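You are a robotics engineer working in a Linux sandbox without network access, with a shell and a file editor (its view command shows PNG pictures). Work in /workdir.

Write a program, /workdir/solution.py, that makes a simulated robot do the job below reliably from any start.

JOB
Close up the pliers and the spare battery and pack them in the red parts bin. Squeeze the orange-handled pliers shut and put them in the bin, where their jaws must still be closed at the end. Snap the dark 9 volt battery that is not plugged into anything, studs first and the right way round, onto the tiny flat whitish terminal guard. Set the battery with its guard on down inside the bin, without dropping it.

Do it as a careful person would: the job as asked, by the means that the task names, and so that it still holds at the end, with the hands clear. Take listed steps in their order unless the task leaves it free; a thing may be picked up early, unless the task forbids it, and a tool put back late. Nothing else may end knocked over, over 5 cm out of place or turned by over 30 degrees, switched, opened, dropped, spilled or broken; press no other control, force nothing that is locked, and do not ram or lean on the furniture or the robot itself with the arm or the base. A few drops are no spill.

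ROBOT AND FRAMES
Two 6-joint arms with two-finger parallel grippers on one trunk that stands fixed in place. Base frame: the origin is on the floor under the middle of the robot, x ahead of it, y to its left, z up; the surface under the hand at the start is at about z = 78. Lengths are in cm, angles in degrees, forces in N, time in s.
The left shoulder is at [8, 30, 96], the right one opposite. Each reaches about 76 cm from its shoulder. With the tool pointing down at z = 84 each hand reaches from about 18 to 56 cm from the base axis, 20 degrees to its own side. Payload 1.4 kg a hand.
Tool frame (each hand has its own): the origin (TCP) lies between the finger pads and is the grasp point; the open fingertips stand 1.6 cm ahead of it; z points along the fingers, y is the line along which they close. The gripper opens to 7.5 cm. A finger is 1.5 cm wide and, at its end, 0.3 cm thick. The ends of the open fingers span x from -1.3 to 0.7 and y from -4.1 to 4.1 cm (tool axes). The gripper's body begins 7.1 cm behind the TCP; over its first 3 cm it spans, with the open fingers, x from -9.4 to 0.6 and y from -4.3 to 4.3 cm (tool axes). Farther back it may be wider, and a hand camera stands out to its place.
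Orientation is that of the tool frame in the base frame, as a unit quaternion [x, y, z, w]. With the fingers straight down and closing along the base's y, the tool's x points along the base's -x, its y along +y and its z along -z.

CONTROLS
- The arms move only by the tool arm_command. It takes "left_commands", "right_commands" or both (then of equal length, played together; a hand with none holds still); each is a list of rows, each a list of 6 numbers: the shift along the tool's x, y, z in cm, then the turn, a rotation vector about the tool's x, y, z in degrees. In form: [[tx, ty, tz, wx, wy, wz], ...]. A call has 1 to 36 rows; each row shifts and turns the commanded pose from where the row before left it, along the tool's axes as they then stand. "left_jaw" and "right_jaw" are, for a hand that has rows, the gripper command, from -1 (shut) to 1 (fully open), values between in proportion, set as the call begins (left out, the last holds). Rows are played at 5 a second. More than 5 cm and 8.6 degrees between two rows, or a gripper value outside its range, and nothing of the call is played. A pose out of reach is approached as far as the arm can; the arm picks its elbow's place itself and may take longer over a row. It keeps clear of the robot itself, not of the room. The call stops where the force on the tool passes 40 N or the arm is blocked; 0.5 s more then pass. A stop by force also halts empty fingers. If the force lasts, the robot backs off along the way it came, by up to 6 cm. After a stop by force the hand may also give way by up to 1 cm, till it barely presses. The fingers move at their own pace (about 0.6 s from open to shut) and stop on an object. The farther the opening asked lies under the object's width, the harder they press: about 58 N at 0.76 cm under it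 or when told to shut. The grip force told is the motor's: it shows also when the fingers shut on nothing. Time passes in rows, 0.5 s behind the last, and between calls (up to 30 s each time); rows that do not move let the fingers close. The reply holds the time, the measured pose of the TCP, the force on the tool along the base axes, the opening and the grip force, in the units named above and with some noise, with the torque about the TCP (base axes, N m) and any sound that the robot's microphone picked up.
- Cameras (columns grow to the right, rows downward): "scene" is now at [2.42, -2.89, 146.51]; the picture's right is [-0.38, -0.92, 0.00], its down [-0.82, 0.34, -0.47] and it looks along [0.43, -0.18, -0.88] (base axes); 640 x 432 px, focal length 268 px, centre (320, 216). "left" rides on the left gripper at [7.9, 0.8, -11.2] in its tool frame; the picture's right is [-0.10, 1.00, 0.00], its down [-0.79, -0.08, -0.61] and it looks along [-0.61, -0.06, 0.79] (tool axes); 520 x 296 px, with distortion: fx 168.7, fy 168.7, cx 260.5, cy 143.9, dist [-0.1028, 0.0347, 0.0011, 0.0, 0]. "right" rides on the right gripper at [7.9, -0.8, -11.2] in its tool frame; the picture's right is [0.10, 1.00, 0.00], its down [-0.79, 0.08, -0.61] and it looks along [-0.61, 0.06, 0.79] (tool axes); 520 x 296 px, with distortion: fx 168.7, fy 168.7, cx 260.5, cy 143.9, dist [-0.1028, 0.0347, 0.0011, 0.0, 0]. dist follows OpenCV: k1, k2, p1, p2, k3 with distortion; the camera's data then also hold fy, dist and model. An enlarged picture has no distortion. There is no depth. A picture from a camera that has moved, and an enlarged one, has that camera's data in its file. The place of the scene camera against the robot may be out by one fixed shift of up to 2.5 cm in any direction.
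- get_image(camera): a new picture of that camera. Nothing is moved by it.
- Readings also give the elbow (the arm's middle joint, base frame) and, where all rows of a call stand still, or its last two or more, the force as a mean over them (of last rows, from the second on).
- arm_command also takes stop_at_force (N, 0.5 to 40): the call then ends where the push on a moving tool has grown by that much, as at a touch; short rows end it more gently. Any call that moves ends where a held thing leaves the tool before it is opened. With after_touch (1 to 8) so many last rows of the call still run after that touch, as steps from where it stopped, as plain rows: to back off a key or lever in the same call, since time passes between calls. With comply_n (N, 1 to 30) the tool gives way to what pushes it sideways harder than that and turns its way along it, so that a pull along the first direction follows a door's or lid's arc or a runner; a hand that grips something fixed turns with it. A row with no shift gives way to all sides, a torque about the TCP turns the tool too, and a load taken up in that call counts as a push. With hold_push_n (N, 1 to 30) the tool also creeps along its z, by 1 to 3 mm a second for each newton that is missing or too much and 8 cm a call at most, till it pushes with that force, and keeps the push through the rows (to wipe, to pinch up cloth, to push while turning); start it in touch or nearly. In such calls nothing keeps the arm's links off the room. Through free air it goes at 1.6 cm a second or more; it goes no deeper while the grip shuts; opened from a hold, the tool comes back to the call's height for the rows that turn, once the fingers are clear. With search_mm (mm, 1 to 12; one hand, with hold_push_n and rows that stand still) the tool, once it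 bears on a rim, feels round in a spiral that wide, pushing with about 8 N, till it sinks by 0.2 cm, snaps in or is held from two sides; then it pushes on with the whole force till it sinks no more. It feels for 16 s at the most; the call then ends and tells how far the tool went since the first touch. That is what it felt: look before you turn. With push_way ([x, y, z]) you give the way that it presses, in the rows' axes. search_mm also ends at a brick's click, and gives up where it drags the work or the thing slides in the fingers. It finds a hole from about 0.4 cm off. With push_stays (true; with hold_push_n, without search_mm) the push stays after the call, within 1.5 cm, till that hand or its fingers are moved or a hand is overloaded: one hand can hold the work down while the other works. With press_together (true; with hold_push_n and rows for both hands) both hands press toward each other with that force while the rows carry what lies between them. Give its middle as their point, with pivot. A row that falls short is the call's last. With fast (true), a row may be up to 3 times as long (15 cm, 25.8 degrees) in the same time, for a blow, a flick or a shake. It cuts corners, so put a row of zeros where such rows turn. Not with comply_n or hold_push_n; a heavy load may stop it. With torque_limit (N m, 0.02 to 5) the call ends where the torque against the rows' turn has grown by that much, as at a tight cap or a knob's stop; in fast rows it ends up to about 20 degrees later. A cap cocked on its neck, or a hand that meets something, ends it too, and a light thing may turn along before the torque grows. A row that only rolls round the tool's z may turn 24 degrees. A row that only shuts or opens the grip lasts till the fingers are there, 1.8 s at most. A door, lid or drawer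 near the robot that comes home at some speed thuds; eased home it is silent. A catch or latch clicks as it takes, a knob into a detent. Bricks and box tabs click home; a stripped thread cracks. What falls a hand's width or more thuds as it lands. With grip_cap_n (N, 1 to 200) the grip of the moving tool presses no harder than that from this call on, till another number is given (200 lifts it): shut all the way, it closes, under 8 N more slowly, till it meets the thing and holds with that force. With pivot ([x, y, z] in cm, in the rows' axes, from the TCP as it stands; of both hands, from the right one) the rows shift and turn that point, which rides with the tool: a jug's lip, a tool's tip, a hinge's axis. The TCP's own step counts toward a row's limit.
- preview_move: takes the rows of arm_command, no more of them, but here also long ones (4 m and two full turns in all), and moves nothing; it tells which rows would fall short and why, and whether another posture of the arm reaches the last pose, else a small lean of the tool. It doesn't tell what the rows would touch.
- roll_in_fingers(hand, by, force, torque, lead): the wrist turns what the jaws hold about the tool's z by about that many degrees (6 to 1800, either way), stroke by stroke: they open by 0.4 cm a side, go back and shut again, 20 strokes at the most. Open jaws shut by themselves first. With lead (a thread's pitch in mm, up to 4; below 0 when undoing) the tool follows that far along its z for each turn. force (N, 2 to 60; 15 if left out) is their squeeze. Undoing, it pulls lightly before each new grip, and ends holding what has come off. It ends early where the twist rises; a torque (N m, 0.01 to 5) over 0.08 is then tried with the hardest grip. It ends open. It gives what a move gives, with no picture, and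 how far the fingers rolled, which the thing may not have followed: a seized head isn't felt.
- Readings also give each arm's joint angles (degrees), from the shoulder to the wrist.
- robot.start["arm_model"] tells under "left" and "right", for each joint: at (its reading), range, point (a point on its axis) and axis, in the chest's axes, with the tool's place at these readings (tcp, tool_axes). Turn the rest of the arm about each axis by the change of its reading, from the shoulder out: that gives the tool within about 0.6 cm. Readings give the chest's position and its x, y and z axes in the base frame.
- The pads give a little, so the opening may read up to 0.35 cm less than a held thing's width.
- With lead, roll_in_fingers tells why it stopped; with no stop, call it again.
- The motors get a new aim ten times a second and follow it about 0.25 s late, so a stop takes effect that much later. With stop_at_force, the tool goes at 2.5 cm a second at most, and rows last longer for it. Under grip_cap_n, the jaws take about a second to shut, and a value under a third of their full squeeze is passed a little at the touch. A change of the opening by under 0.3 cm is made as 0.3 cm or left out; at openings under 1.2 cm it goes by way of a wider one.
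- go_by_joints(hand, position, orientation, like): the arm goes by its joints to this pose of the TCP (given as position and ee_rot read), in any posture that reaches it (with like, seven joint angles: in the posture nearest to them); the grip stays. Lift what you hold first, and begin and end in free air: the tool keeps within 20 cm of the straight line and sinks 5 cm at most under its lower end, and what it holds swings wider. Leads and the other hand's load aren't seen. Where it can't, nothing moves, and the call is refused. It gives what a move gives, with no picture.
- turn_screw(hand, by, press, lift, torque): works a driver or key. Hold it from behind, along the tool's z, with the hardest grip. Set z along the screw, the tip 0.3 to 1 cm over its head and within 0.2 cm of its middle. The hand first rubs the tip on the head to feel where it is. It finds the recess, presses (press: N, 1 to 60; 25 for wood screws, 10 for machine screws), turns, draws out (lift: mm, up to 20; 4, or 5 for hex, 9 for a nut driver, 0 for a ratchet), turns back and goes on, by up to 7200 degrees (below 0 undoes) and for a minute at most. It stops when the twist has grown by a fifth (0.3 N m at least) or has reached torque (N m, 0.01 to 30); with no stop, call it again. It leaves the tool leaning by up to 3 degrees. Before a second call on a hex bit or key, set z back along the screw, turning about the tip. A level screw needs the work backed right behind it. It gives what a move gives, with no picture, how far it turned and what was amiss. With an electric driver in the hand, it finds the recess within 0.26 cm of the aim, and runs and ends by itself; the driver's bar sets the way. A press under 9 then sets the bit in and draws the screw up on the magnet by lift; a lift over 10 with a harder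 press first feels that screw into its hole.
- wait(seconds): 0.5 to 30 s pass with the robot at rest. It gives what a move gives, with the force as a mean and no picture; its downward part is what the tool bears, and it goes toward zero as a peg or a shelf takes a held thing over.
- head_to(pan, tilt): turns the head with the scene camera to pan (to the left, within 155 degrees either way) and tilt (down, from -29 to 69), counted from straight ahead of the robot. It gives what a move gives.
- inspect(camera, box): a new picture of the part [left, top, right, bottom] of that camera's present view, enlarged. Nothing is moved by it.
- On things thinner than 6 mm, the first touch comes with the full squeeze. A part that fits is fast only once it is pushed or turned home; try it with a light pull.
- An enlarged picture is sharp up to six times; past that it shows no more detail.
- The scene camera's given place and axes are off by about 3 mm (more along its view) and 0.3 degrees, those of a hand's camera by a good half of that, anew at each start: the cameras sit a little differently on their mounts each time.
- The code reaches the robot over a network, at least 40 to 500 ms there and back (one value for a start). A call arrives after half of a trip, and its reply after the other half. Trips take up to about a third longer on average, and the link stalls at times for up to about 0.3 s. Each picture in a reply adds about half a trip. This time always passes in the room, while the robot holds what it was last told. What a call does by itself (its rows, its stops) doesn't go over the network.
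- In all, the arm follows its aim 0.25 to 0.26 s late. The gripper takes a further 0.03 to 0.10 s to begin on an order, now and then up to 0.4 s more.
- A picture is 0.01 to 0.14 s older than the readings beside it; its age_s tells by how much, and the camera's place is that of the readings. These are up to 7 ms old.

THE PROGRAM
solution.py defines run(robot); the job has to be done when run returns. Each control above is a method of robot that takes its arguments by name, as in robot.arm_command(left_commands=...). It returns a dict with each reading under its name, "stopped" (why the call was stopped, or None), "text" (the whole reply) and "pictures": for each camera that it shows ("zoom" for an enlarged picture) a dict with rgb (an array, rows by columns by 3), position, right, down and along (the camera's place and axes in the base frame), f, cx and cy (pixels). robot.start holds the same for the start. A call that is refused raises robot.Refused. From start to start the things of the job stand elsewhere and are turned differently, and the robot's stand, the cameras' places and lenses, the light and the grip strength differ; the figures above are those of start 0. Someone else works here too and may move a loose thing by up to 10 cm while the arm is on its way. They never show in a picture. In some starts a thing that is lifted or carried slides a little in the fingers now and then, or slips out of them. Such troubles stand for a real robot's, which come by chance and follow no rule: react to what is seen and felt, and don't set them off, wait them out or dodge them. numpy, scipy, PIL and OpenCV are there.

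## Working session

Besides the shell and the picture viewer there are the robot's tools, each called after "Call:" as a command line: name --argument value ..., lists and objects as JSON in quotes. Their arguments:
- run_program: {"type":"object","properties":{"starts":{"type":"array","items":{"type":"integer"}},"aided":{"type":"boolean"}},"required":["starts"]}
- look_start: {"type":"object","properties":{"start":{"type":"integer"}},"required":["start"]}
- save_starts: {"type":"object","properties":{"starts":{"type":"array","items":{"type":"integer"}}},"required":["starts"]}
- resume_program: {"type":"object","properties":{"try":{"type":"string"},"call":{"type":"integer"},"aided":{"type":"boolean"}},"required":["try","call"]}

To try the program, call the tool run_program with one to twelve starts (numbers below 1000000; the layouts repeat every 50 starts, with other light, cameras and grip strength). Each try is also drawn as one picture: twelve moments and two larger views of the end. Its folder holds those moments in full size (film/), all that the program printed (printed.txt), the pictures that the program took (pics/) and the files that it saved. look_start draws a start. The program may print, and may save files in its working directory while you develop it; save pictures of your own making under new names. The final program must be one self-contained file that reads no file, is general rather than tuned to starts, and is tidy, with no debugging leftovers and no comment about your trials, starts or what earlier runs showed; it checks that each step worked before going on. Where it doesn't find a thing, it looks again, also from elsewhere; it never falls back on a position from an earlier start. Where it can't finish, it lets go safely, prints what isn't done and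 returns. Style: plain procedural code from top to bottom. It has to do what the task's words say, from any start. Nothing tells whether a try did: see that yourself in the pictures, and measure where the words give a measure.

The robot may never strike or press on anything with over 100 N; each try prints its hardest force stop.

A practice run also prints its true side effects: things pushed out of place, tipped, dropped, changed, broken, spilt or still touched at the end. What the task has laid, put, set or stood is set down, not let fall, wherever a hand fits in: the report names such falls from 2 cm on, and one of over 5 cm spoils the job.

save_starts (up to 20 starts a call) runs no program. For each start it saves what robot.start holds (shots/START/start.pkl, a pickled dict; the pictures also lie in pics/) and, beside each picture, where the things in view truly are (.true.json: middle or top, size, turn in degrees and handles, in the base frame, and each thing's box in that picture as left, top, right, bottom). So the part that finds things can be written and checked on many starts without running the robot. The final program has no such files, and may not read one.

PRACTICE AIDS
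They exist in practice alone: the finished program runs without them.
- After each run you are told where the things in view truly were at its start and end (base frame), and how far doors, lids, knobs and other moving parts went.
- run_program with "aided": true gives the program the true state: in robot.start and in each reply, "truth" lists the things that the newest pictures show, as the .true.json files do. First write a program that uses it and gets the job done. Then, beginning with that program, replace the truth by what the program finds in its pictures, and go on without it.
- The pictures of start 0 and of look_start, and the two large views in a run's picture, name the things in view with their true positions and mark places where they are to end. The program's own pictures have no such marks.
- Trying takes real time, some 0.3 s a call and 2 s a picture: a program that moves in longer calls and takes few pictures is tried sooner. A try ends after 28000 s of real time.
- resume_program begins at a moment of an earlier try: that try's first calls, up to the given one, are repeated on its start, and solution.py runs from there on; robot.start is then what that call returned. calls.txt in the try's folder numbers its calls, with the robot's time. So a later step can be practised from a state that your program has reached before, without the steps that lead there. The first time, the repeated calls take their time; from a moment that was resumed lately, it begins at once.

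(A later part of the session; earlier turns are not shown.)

Call:
run_program --starts '[50,53,55,56,57,58,60,62,64,68,69,70]' --aided true

```text
start 50: the program ran to its end; ended at 563 s after 413 calls; force stops 0; side effects: none; picture: runs/042_start50/film.png
truly, at the start (base frame, cm): pliers handle middle [27.3, -20.6, 78.9], turned to 30.0 degrees (shut 0.0, open 30.0); orange combination pliers middle [32.5, -18.9, 78.9], turned -66.0 degrees; battery terminal guard middle [35.0, 15.4, 78.3], turned 137.0 degrees; spare 9 volt battery middle [48.0, 20.0, 80.3], turned -90.0 degrees; short red wire middle [54.5, -26.6, 78.2], turned -116.0 degrees; cream surface socket middle [64.9, 30.8, 80.0], turned -84.0 degrees; red parts bin middle [50.0, -7.0, 84.2], turned 0.0 degrees; light blue cable middle [67.6, -35.9, 78.8]; white cable middle [70.4, -40.0, 79.2]; clear-handled screwdriver middle [68.4, -5.5, 78.8], turned 17.0 degrees; white switch third rocker middle [65.0, 4.2, 80.4], turned to 7.0 degrees (shut -7.0, open 7.0); tall blue housing middle [56.5, 63.5, 81.2], turned -104.0 degrees; white switch second rocker middle [66.9, 4.1, 80.4], turned to 7.0 degrees (shut -7.0, open 7.0); white triple switch middle [66.9, 4.1, 79.2], turned -93.0 degrees; dark blue cable middle [75.2, -41.0, 78.3]; white switch first rocker middle [68.9, 4.0, 80.4], turned to -7.0 degrees (shut -7.0, open 7.0)
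truly, at the end (base frame, cm): pliers handle middle [48.2, -5.4, 79.3], turned to -0.0 degrees (shut 0.0, open 30.0); orange combination pliers middle [50.9, -7.2, 79.3], turned -85.0 degrees; battery terminal guard middle [45.5, -13.3, 78.7], turned -88.0 degrees; cream surface socket middle [64.9, 30.8, 80.0], turned -84.0 degrees; tall blue housing middle [56.5, 63.5, 81.2], turned -104.0 degrees; light blue cable middle [67.6, -35.9, 78.8]; red parts bin middle [50.0, -7.0, 84.2], turned 0.0 degrees; white cable middle [70.4, -40.0, 79.2]
truly, parts that move: pliers handle turns from 0 (shut) to 30 (open) degrees: 30 at the start, -0 to 30 on the way, -0 at the end; white switch third rocker turns from -7 (shut) to 7 (open) degrees: 7 at the start, 7 to 7 on the way, 7 at the end; white switch second rocker turns from -7 (shut) to 7 (open) degrees: 7 at the start, 7 to 7 on the way, 7 at the end; white switch first rocker turns from -7 (shut) to 7 (open) degrees: -7 at the start, -7 to -7 on the way, -7 at the end
Done.

start 53: the program ran to its end; ended at 593 s after 478 calls; force stops 0; side effects: none; picture: runs/042_start53/film.png
truly, at the start (base frame, cm): pliers handle middle [31.3, -22.8, 78.9], turned to 30.0 degrees (shut 0.0, open 30.0); orange combination pliers middle [36.8, -23.0, 78.9], turned -86.0 degrees; battery terminal guard middle [48.4, -1.7, 78.3], turned 179.0 degrees; spare 9 volt battery middle [58.0, 15.0, 80.3], turned -90.0 degrees; short red wire middle [64.5, -31.6, 78.2], turned -116.0 degrees; red parts bin middle [59.6, -6.5, 84.2], turned 3.0 degrees; cream surface socket middle [74.9, 25.8, 80.0], turned -84.0 degrees; tall blue housing middle [66.5, 58.5, 81.2], turned -104.0 degrees; light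 blue cable middle [77.6, -40.9, 78.8]; white cable middle [80.4, -45.0, 79.2]
truly, at the end (base frame, cm): pliers handle middle [60.7, -5.0, 79.3], turned to 0.0 degrees (shut 0.0, open 30.0); orange combination pliers middle [63.0, -7.1, 79.3], turned -94.0 degrees; battery terminal guard middle [57.7, -12.2, 78.7], turned -89.0 degrees; short red wire middle [64.5, -31.6, 78.2], turned -116.0 degrees; tall blue housing middle [66.5, 58.5, 81.2], turned -104.0 degrees; red parts bin middle [59.8, -6.4, 84.2], turned 2.0 degrees
truly, parts that move: pliers handle turns from 0 (shut) to 30 (open) degrees: 30 at the start, -0 to 30 on the way, 0 at the end; white switch third rocker turns from -7 (shut) to 7 (open) degrees: 7 at the start, 7 to 7 on the way, 7 at the end; white switch second rocker turns from -7 (shut) to 7 (open) degrees: 7 at the start, 7 to 7 on the way, 7 at the end; white switch first rocker turns from -7 (shut) to 7 (open) degrees: -7 at the start, -7 to -7 on the way, -7 at the end
Done.

start 55: the program ran to its end; ended at 549 s after 516 calls; force stops 0; side effects: none; picture: runs/042_start55/film.png
truly, at the start (base frame, cm): pliers handle middle [46.7, -23.1, 78.9], turned to 30.0 degrees (shut 0.0, open 30.0); orange combination pliers middle [48.9, -28.1, 78.9], turned -150.0 degrees; battery terminal guard middle [44.9, 9.8, 78.3], turned 46.0 degrees; spare 9 volt battery middle [58.0, 20.0, 80.3], turned -90.0 degrees; short red wire middle [64.5, -26.6, 78.2], turned -116.0 degrees; red parts bin middle [59.5, -4.9, 84.2], turned 8.0 degrees; cream surface socket middle [74.9, 30.8, 80.0], turned -84.0 degrees; light blue cable middle [77.6, -35.9, 78.8]; white cable middle [80.4, -40.0, 79.2];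 tall blue housing middle [66.5, 63.5, 81.2], turned -104.0 degrees
truly, at the end (base frame, cm): pliers handle middle [61.5, -2.7, 79.3], turned to 0.0 degrees (shut 0.0, open 30.0); orange combination pliers middle [64.4, -4.1, 79.3], turned -76.0 degrees; battery terminal guard middle [58.8, -12.9, 78.7], turned -169.0 degrees; spare 9 volt battery middle [58.8, -12.9, 81.1], turned -169.0 degrees; tall blue housing middle [66.5, 63.5, 81.2], turned -104.0 degrees; cream surface socket middle [74.9, 30.8, 80.0], turned -84.0 degrees; red parts bin middle [60.1, -4.7, 84.2], turned 10.0 degrees
truly, parts that move: pliers handle turns from 0 (shut) to 30 (open) degrees: 30 at the start, -0 to 30 on the way, 0 at the end; white switch second rocker turns from -7 (shut) to 7 (open) degrees: 7 at the start, 7 to 7 on the way, 7 at the end; white switch first rocker turns from -7 (shut) to 7 (open) degrees: -7 at the start, -7 to -7 on the way, -7 at the end; white switch third rocker turns from -7 (shut) to 7 (open) degrees: 7 at the start, 7 to 7 on the way, 7 at the end
Done.

start 56: the program ran to its end; ended at 426 s after 334 calls; force stops 0; side effects: none; picture: runs/042_start56/film.png
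truly, at the start (base frame, cm): pliers handle middle [32.9, -31.6, 78.9], turned to 30.0 degrees (shut 0.0, open 30.0); orange combination pliers middle [38.0, -33.5, 78.9], turned -104.0 degrees; battery terminal guard middle [26.3, 9.6, 78.3], turned -159.0 degrees; short red wire middle [54.5, -31.6, 78.2], turned -116.0 degrees; spare 9 volt battery middle [48.0, 15.0, 80.3], turned -90.0 degrees; red parts bin middle [50.0, -9.5, 84.2], turned 178.0 degrees; cream surface socket middle [64.9, 25.8, 80.0], turned -84.0 degrees; light blue cable middle [67.6, -40.9, 78.8]; clear-handled screwdriver middle [68.4, -10.5, 78.8], turned 17.0 degrees; tall blue housing middle [56.5, 58.5, 81.2], turned -104.0 degrees; white cable middle [70.4, -45.0, 79.2]; single-stripped blue lead middle [71.2, -8.0, 78.2], turned 179.0 degrees; white switch third rocker middle [65.0, -0.8, 80.4], turned to 7.0 degrees (shut -7.0, open 7.0); dark blue cable middle [75.2, -46.0, 78.3]; white switch second rocker middle [66.9, -0.9, 80.4], turned to 7.0 degrees (shut -7.0, open 7.0); white triple switch middle [66.9, -0.9, 79.2], turned -93.0 degrees
truly, at the end (base frame, cm): pliers handle middle [50.7, -9.7, 79.3], turned to -0.0 degrees (shut 0.0, open 30.0); orange combination pliers middle [53.6, -11.0, 79.3], turned -75.0 degrees; battery terminal guard middle [48.0, -16.8, 78.7], turned -90.0 degrees; short red wire middle [54.5, -31.6, 78.2], turned -116.0 degrees; spare 9 volt battery middle [48.0, -16.8, 81.1], turned -89.0 degrees; tall blue housing middle [56.5, 58.5, 81.2], turned -104.0 degrees; red parts bin middle [50.0, -10.2, 84.2], turned 177.0 degrees; cream surface socket middle [64.9, 25.8, 80.0], turned -84.0 degrees; light blue cable middle [67.6, -40.9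, 78.8]; white cable middle [70.4, -45.0, 79.2]; clear-handled screwdriver middle [68.4, -10.5, 78.8], turned 17.0 degrees
truly, parts that move: pliers handle turns from 0 (shut) to 30 (open) degrees: 30 at the start, -0 to 30 on the way, -0 at the end; white switch third rocker turns from -7 (shut) to 7 (open) degrees: 7 at the start, 7 to 7 on the way, 7 at the end; white switch second rocker turns from -7 (shut) to 7 (open) degrees: 7 at the start, 7 to 7 on the way, 7 at the end; white switch first rocker turns from -7 (shut) to 7 (open) degrees: -7 at the start, -7 to -7 on the way, -7 at the end
Done.

start 57: the program ran to its end; ended at 399 s after 356 calls; force stops 0; side effects: none; picture: runs/042_start57/film.png
truly, at the start (base frame, cm): pliers handle middle [33.9, -15.1, 78.9], turned to 30.0 degrees (shut 0.0, open 30.0); orange combination pliers middle [39.0, -17.2, 78.9], turned -106.0 degrees; battery terminal guard middle [44.0, 10.8, 78.3], turned -63.0 degrees; spare 9 volt battery middle [53.0, 20.0, 80.3], turned -90.0 degrees; short red wire middle [59.5, -26.6, 78.2], turned -116.0 degrees; red parts bin middle [55.0, -7.0, 84.2], turned 0.0 degrees; cream surface socket middle [69.9, 30.8, 80.0], turned -84.0 degrees; light blue cable middle [72.6, -35.9, 78.8]; white cable middle [75.4, -40.0, 79.2]; clear-handled screwdriver middle [73.4, -5.5, 78.8], turned 17.0 degrees; tall blue housing middle [61.5, 63.5, 81.2], turned -104.0 degrees; white triple switch middle [71.9, 4.1, 79.2], turned -93.0 degrees; dark blue cable middle [80.2, -41.0, 78.3]; white switch first rocker middle [73.9, 4.0, 80.4], turned to -7.0 degrees (shut -7.0, open 7.0)
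truly, at the end (base frame, cm): pliers handle middle [55.9, -5.1, 79.3], turned to 0.0 degrees (shut 0.0, open 30.0); orange combination pliers middle [58.5, -6.9, 79.3], turned -87.0 degrees; battery terminal guard middle [51.4, -10.2, 78.7], turned 90.0 degrees; cream surface socket middle [69.9, 30.8, 80.0], turned -84.0 degrees; red parts bin middle [55.0, -7.0, 84.2], turned 0.0 degrees; tall blue housing middle [61.5, 63.5, 81.2], turned -104.0 degrees; light blue cable middle [72.6, -35.9, 78.8]; white cable middle [75.4, -40.0, 79.2]
truly, parts that move: pliers handle turns from 0 (shut) to 30 (open) degrees: 30 at the start, -0 to 30 on the way, 0 at the end; white switch first rocker turns from -7 (shut) to 7 (open) degrees: -7 at the start, -7 to -7 on the way, -7 at the end; white switch third rocker turns from -7 (shut) to 7 (open) degrees: 7 at the start, 7 to 7 on the way, 7 at the end; white switch second rocker turns from -7 (shut) to 7 (open) degrees: 7 at the start, 7 to 7 on the way, 7 at the end
Done.

start 58: the program ran to its end; ended at 680 s after 417 calls; force stops 0; side effects: none; picture: runs/042_start58/film.png
truly, at the start (base frame, cm): pliers handle middle [30.8, -19.7, 78.9], turned to 30.0 degrees (shut 0.0, open 30.0); orange combination pliers middle [35.1, -16.3, 78.9], turned -46.0 degrees; battery terminal guard middle [36.7, 6.4, 78.3], turned -52.0 degrees; spare 9 volt battery middle [53.0, 20.0, 80.3], turned -90.0 degrees; short red wire middle [59.5, -26.6, 78.2], turned -116.0 degrees; cream surface socket middle [69.9, 30.8, 80.0], turned -84.0 degrees; red parts bin middle [54.3, -3.4, 84.2], turned -4.0 degrees; light blue cable middle [72.6, -35.9, 78.8]; white cable middle [75.4, -40.0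, 79.2]; white switch third rocker middle [70.0, 4.2, 80.4], turned to 7.0 degrees (shut -7.0, open 7.0); tall blue housing middle [61.5, 63.5, 81.2], turned -104.0 degrees; white switch second rocker middle [71.9, 4.1, 80.4], turned to 7.0 degrees (shut -7.0, open 7.0); white triple switch middle [71.9, 4.1, 79.2], turned -93.0 degrees; dark blue cable middle [80.2, -41.0, 78.3]; white switch first rocker middle [73.9, 4.0, 80.4], turned to -7.0 degrees (shut -7.0, open 7.0)
truly, at the end (base frame, cm): pliers handle middle [54.0, -1.4, 79.3], turned to 0.0 degrees (shut 0.0, open 30.0); orange combination pliers middle [56.5, -3.3, 79.3], turned -87.0 degrees; battery terminal guard middle [51.9, -10.0, 78.7], turned 85.0 degrees; spare 9 volt battery middle [51.9, -10.0, 81.1], turned 86.0 degrees; cream surface socket middle [69.9, 30.8, 80.0], turned -84.0 degrees; tall blue housing middle [61.5, 63.5, 81.2], turned -104.0 degrees; light blue cable middle [72.6, -35.9, 78.8]; red parts bin middle [54.3, -3.4, 84.2], turned -4.0 degrees; white cable middle [75.4, -40.0, 79.2]
truly, parts that move: pliers handle turns from 0 (shut) to 30 (open) degrees: 30 at the start, -0 to 30 on the way, 0 at the end; white switch third rocker turns from -7 (shut) to 7 (open) degrees: 7 at the start, 7 to 7 on the way, 7 at the end; white switch second rocker turns from -7 (shut) to 7 (open) degrees: 7 at the start, 7 to 7 on the way, 7 at the end; white switch first rocker turns from -7 (shut) to 7 (open) degrees: -7 at the start, -7 to -7 on the way, -7 at the end
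Done.

start 60: the program ran to its end; ended at 608 s after 517 calls; force stops 0; side effects: none; picture: runs/042_start60/film.png
truly, at the start (base frame, cm): pliers handle middle [34.1, -20.5, 78.9], turned to 30.0 degrees (shut 0.0, open 30.0); orange combination pliers middle [38.4, -23.9, 78.9], turned -122.0 degrees; battery terminal guard middle [41.5, 14.8, 78.3], turned 60.0 degrees; spare 9 volt battery middle [58.0, 20.0, 80.3], turned -90.0 degrees; short red wire middle [64.5, -26.6, 78.2], turned -116.0 degrees; red parts bin middle [60.0, -7.0, 84.2], turned 0.0 degrees; cream surface socket middle [74.9, 30.8, 80.0], turned -84.0 degrees; light blue cable middle [77.6, -35.9, 78.8]; white cable middle [80.4, -40.0, 79.2]; clear-handled screwdriver middle [78.4, -5.5, 78.8], turned 17.0 degrees; tall blue housing middle [66.5, 63.5, 81.2], turned -104.0 degrees
truly, at the end (base frame, cm): pliers handle middle [61.3, -5.2, 79.3], turned to 0.0 degrees (shut 0.0, open 30.0); orange combination pliers middle [63.6, -7.4, 79.3], turned -93.0 degrees; battery terminal guard middle [57.1, -13.7, 78.7], turned 96.0 degrees; spare 9 volt battery middle [57.1, -13.7, 81.1], turned 95.0 degrees; red parts bin middle [60.0, -7.0, 84.2], turned 0.0 degrees; tall blue housing middle [66.5, 63.5, 81.2], turned -104.0 degrees; cream surface socket middle [74.9, 30.8, 80.0], turned -84.0 degrees
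truly, parts that move: pliers handle turns from 0 (shut) to 30 (open) degrees: 30 at the start, -0 to 30 on the way, 0 at the end; white switch first rocker turns from -7 (shut) to 7 (open) degrees: -7 at the start, -7 to -7 on the way, -7 at the end; white switch second rocker turns from -7 (shut) to 7 (open) degrees: 7 at the start, 7 to 7 on the way, 7 at the end; white switch third rocker turns from -7 (shut) to 7 (open) degrees: 7 at the start, 7 to 7 on the way, 7 at the end; live terminal screw turns from 0 (shut) to 540 (open) degrees: 0 at the start, 0 to 0 on the way, 0 at the end
Done.

start 62: the program ran to its end; ended at 420 s after 352 calls; force stops 0; side effects: none; picture: runs/042_start62/film.png
truly, at the start (base frame, cm): pliers handle middle [31.6, -23.2, 78.9], turned to 30.0 degrees (shut 0.0, open 30.0); orange combination pliers middle [37.0, -22.7, 78.9], turned -79.0 degrees; battery terminal guard middle [36.8, 5.4, 78.3], turned -140.0 degrees; spare 9 volt battery middle [53.0, 20.0, 80.3], turned -90.0 degrees; short red wire middle [59.5, -26.6, 78.2], turned -116.0 degrees; red parts bin middle [53.4, -11.2, 84.2], turned 178.0 degrees; cream surface socket middle [69.9, 30.8, 80.0], turned -84.0 degrees; light blue cable middle [72.6, -35.9, 78.8]; white cable middle [75.4, -40.0, 79.2]; clear-handled screwdriver middle [73.4, -5.5, 78.8], turned 17.0 degrees; white switch third rocker middle [70.0, 4.2, 80.4], turned to 7.0 degrees (shut -7.0, open 7.0); tall blue housing middle [61.5, 63.5, 81.2], turned -104.0 degrees; white switch second rocker middle [71.9, 4.1, 80.4], turned to 7.0 degrees (shut -7.0, open 7.0); white triple switch middle [71.9, 4.1, 79.2], turned -93.0 degrees; single-stripped white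 lead middle [71.5, -1.3, 78.2], turned -168.0 degrees; white switch first rocker middle [73.9, 4.0, 80.4], turned to -7.0 degrees (shut -7.0, open 7.0)
truly, at the end (base frame, cm): pliers handle middle [53.8, -10.3, 79.3], turned to 0.0 degrees (shut 0.0, open 30.0); orange combination pliers middle [56.7, -11.7, 79.3], turned -78.0 degrees; battery terminal guard middle [51.2, -14.6, 78.7], turned 89.0 degrees; red parts bin middle [53.4, -11.2, 84.2], turned 179.0 degrees; cream surface socket middle [69.9, 30.8, 80.0], turned -84.0 degrees; tall blue housing middle [61.5, 63.5, 81.2], turned -104.0 degrees; light blue cable middle [72.6, -35.9, 78.8]; white cable middle [75.4, -40.0, 79.2]
truly, parts that move: pliers handle turns from 0 (shut) to 30 (open) degrees: 30 at the start, -0 to 30 on the way, 0 at the end; white switch third rocker turns from -7 (shut) to 7 (open) degrees: 7 at the start, 7 to 7 on the way, 7 at the end; white switch second rocker turns from -7 (shut) to 7 (open) degrees: 7 at the start, 7 to 7 on the way, 7 at the end; white switch first rocker turns from -7 (shut) to 7 (open) degrees: -7 at the start, -7 to -7 on the way, -7 at the end; earth terminal screw turns from 0 (shut) to 540 (open) degrees: 0 at the start, 0 to 0 on the way, 0 at the end
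Done.

start 64: the program ran to its end; ended at 551 s after 476 calls; force stops 0; side effects: none; picture: runs/042_start64/film.png
truly, at the start (base frame, cm): pliers handle middle [37.9, -11.8, 78.9], turned to 30.0 degrees (shut 0.0, open 30.0); orange combination pliers middle [43.2, -13.1, 78.9], turned -98.0 degrees; battery terminal guard middle [38.5, 16.9, 78.3], turned 139.0 degrees; spare 9 volt battery middle [58.0, 20.0, 80.3], turned -90.0 degrees; short red wire middle [64.5, -26.6, 78.2], turned -116.0 degrees; red parts bin middle [60.0, -7.0, 84.2], turned 0.0 degrees; cream surface socket middle [74.9, 30.8, 80.0], turned -84.0 degrees; light blue cable middle [77.6, -35.9, 78.8]; white cable middle [80.4, -40.0, 79.2]; tall blue housing middle [66.5, 63.5, 81.2], turned -104.0 degrees; clear-handled screwdriver middle [78.4, -5.5, 78.8], turned 17.0 degrees; white switch third rocker middle [75.0, 4.2, 80.4], turned to 7.0 degrees (shut -7.0, open 7.0)
truly, at the end (base frame, cm): pliers handle middle [61.5, -5.4, 79.3], turned to -0.0 degrees (shut 0.0, open 30.0); orange combination pliers middle [63.9, -7.4, 79.3], turned -90.0 degrees; battery terminal guard middle [59.4, -13.6, 78.7], turned 179.0 degrees; spare 9 volt battery middle [59.4, -13.6, 81.1], turned 178.0 degrees; red parts bin middle [60.1, -7.0, 84.2], turned -1.0 degrees; tall blue housing middle [66.5, 63.5, 81.2], turned -104.0 degrees; cream surface socket middle [74.9, 30.8, 80.0], turned -84.0 degrees
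truly, parts that move: pliers handle turns from 0 (shut) to 30 (open) degrees: 30 at the start, -0 to 30 on the way, -0 at the end; white switch third rocker turns from -7 (shut) to 7 (open) degrees: 7 at the start, 7 to 7 on the way, 7 at the end; white switch second rocker turns from -7 (shut) to 7 (open) degrees: 7 at the start, 7 to 7 on the way, 7 at the end; white switch first rocker turns from -7 (shut) to 7 (open) degrees: -7 at the start, -7 to -7 on the way, -7 at the end
Done.

start 68: the program ran to its end; ended at 597 s after 459 calls; force stops 0; side effects: none; picture: runs/042_start68/film.png
truly, at the start (base frame, cm): pliers handle middle [29.9, -13.3, 78.9], turned to 30.0 degrees (shut 0.0, open 30.0); orange combination pliers middle [35.3, -14.1, 78.9], turned -93.0 degrees; battery terminal guard middle [39.6, 14.5, 78.3], turned -145.0 degrees; spare 9 volt battery middle [53.0, 20.0, 80.3], turned -90.0 degrees; short red wire middle [59.5, -26.6, 78.2], turned -116.0 degrees; red parts bin middle [54.1, -3.7, 84.2], turned -6.0 degrees; cream surface socket middle [69.9, 30.8, 80.0], turned -84.0 degrees; light blue cable middle [72.6, -35.9, 78.8]; white cable middle [75.4, -40.0, 79.2]; tall blue housing middle [61.5, 63.5, 81.2], turned -104.0 degrees; white triple switch middle [71.9, 4.1, 79.2], turned -93.0 degrees; dark blue cable middle [80.2, -41.0, 78.3]; white switch first rocker middle [73.9, 4.0, 80.4], turned to -7.0 degrees (shut -7.0, open 7.0)
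truly, at the end (base frame, cm): pliers handle middle [53.7, -1.8, 79.3], turned to 0.0 degrees (shut 0.0, open 30.0); orange combination pliers middle [56.1, -4.0, 79.3], turned -93.0 degrees; battery terminal guard middle [50.8, -9.9, 78.7], turned -92.0 degrees; spare 9 volt battery middle [50.8, -9.9, 81.1], turned -95.0 degrees; cream surface socket middle [69.9, 30.8, 80.0], turned -84.0 degrees; tall blue housing middle [61.5, 63.5, 81.2], turned -104.0 degrees; light blue cable middle [72.6, -35.9, 78.8]; red parts bin middle [54.1, -3.7, 84.2], turned -6.0 degrees; white cable middle [75.4, -40.0, 79.2]
truly, parts that move: pliers handle turns from 0 (shut) to 30 (open) degrees: 30 at the start, -0 to 30 on the way, 0 at the end; white switch first rocker turns from -7 (shut) to 7 (open) degrees: -7 at the start, -7 to -7 on the way, -7 at the end; white switch third rocker turns from -7 (shut) to 7 (open) degrees: 7 at the start, 7 to 7 on the way, 7 at the end; white switch second rocker turns from -7 (shut) to 7 (open) degrees: 7 at the start, 7 to 7 on the way, 7 at the end
Trouble: the pliers cannot be seen in the expected place.
Done.

start 69: the program ran to its end; ended at 449 s after 414 calls; force stops 0; side effects: none; picture: runs/042_start69/film.png
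truly, at the start (base frame, cm): pliers handle middle [35.8, -15.2, 78.9], turned to 30.0 degrees (shut 0.0, open 30.0); orange combination pliers middle [41.3, -15.8, 78.9], turned -90.0 degrees; battery terminal guard middle [34.7, 15.6, 78.3], turned -22.0 degrees; spare 9 volt battery middle [53.0, 20.0, 80.3], turned -90.0 degrees; short red wire middle [59.5, -26.6, 78.2], turned -116.0 degrees; red parts bin middle [55.3, -6.2, 84.2], turned 3.0 degrees; cream surface socket middle [69.9, 30.8, 80.0], turned -84.0 degrees; light blue cable middle [72.6, -35.9, 78.8]; white cable middle [75.4, -40.0, 79.2]; clear-handled screwdriver middle [73.4, -5.5, 78.8], turned 17.0 degrees; tall blue housing middle [61.5, 63.5, 81.2], turned -104.0 degrees; white switch second rocker middle [71.9, 4.1, 80.4], turned to 7.0 degrees (shut -7.0, open 7.0); white triple switch middle [71.9, 4.1, 79.2], turned -93.0 degrees; dark blue cable middle [80.2, -41.0, 78.3]; white switch first rocker middle [73.9, 4.0, 80.4], turned to -7.0 degrees (shut -7.0, open 7.0)
truly, at the end (base frame, cm): pliers handle middle [55.9, -4.7, 79.3], turned to 0.0 degrees (shut 0.0, open 30.0); orange combination pliers middle [58.5, -6.5, 79.3], turned -86.0 degrees; battery terminal guard middle [52.7, -13.7, 78.7], turned -179.0 degrees; cream surface socket middle [69.9, 30.8, 80.0], turned -84.0 degrees; tall blue housing middle [61.5, 63.5, 81.2], turned -104.0 degrees; red parts bin middle [55.2, -6.2, 84.2], turned 3.0 degrees; light blue cable middle [72.6, -35.9, 78.8]; white cable middle [75.4, -40.0, 79.2]
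truly, parts that move: pliers handle turns from 0 (shut) to 30 (open) degrees: 30 at the start, -0 to 30 on the way, 0 at the end; white switch second rocker turns from -7 (shut) to 7 (open) degrees: 7 at the start, 7 to 7 on the way, 7 at the end; white switch first rocker turns from -7 (shut) to 7 (open) degrees: -7 at the start, -7 to -7 on the way, -7 at the end; white switch third rocker turns from -7 (shut) to 7 (open) degrees: 7 at the start, 7 to 7 on the way, 7 at the end
Trouble: the guard cannot be seen under the battery.
Done.

start 70: the program ran to its end; ended at 493 s after 398 calls; force stops 0; side effects: none; picture: runs/042_start70/film.png
truly, at the start (base frame, cm): pliers handle middle [29.3, -28.6, 78.9], turned to 30.0 degrees (shut 0.0, open 30.0); orange combination pliers middle [34.4, -26.6, 78.9], turned -63.0 degrees; battery terminal guard middle [39.5, 7.0, 78.3], turned 180.0 degrees; spare 9 volt battery middle [53.0, 15.0, 80.3], turned -90.0 degrees; short red wire middle [59.5, -31.6, 78.2], turned -116.0 degrees; red parts bin middle [55.9, -11.7, 84.2], turned 180.0 degrees; cream surface socket middle [69.9, 25.8, 80.0], turned -84.0 degrees; light blue cable middle [72.6, -40.9, 78.8]; clear-handled screwdriver middle [73.4, -10.5, 78.8], turned 17.0 degrees; tall blue housing middle [61.5, 58.5, 81.2], turned -104.0 degrees; white cable middle [75.4, -45.0, 79.2]; single-stripped blue lead middle [76.2, -8.0, 78.2], turned 179.0 degrees; white switch third rocker middle [70.0, -0.8, 80.4], turned to 7.0 degrees (shut -7.0, open 7.0); white switch second rocker middle [71.9, -0.9, 80.4], turned to 7.0 degrees (shut -7.0, open 7.0); white triple switch middle [71.9, -0.9, 79.2], turned -93.0 degrees
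truly, at the end (base frame, cm): pliers handle middle [56.6, -10.4, 79.3], turned to -0.0 degrees (shut 0.0, open 30.0); orange combination pliers middle [59.5, -11.7, 79.3], turned -75.0 degrees; battery terminal guard middle [52.6, -14.6, 78.7], turned -94.0 degrees; short red wire middle [59.5, -31.6, 78.2], turned -116.0 degrees; red parts bin middle [55.9, -11.7, 84.2], turned 180.0 degrees; tall blue housing middle [61.5, 58.5, 81.2], turned -104.0 degrees; cream surface socket middle [69.9, 25.8, 80.0], turned -84.0 degrees; light blue cable middle [72.6, -40.9, 78.8]; white cable middle [75.4, -45.0, 79.2]
truly, parts that move: pliers handle turns from 0 (shut) to 30 (open) degrees: 30 at the start, -0 to 30 on the way, -0 at the end; white switch third rocker turns from -7 (shut) to 7 (open) degrees: 7 at the start, 7 to 7 on the way, 7 at the end; white switch second rocker turns from -7 (shut) to 7 (open) degrees: 7 at the start, 7 to 7 on the way, 7 at the end; white switch first rocker turns from -7 (shut) to 7 (open) degrees: -7 at the start, -7 to -7 on the way, -7 at the end
Done.
```

```bash
cd /workdir && cat build.sh && wc -l src/*.py && awk 'length>140{print FILENAME": "FNR": "length}' src/*.py
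```

```text
#!/bin/bash
# ./build.sh        -> p.py (the program) and solution.py (program + dev hooks [+ experiment file])
# ./build.sh final  -> solution.py = the program alone
cd /workdir; cat src/*.py > p.py
if [ "$1" = final ]; then cp p.py solution.py; else cat p.py dev.py $1 > solution.py; fi
  253 src/a_shapes.py
  332 src/b_plan.py
  324 src/c_sight.py
  195 src/d_motion.py
  156 src/e_look.py
  264 src/f_job.py
 1524 total
src/a_shapes.py: 172: 141
src/b_plan.py: 321: 143
src/c_sight.py: 272: 142
src/e_look.py: 98: 147
src/e_look.py: 122: 142
src/f_job.py: 183: 154
src/f_job.py: 230: 143
```

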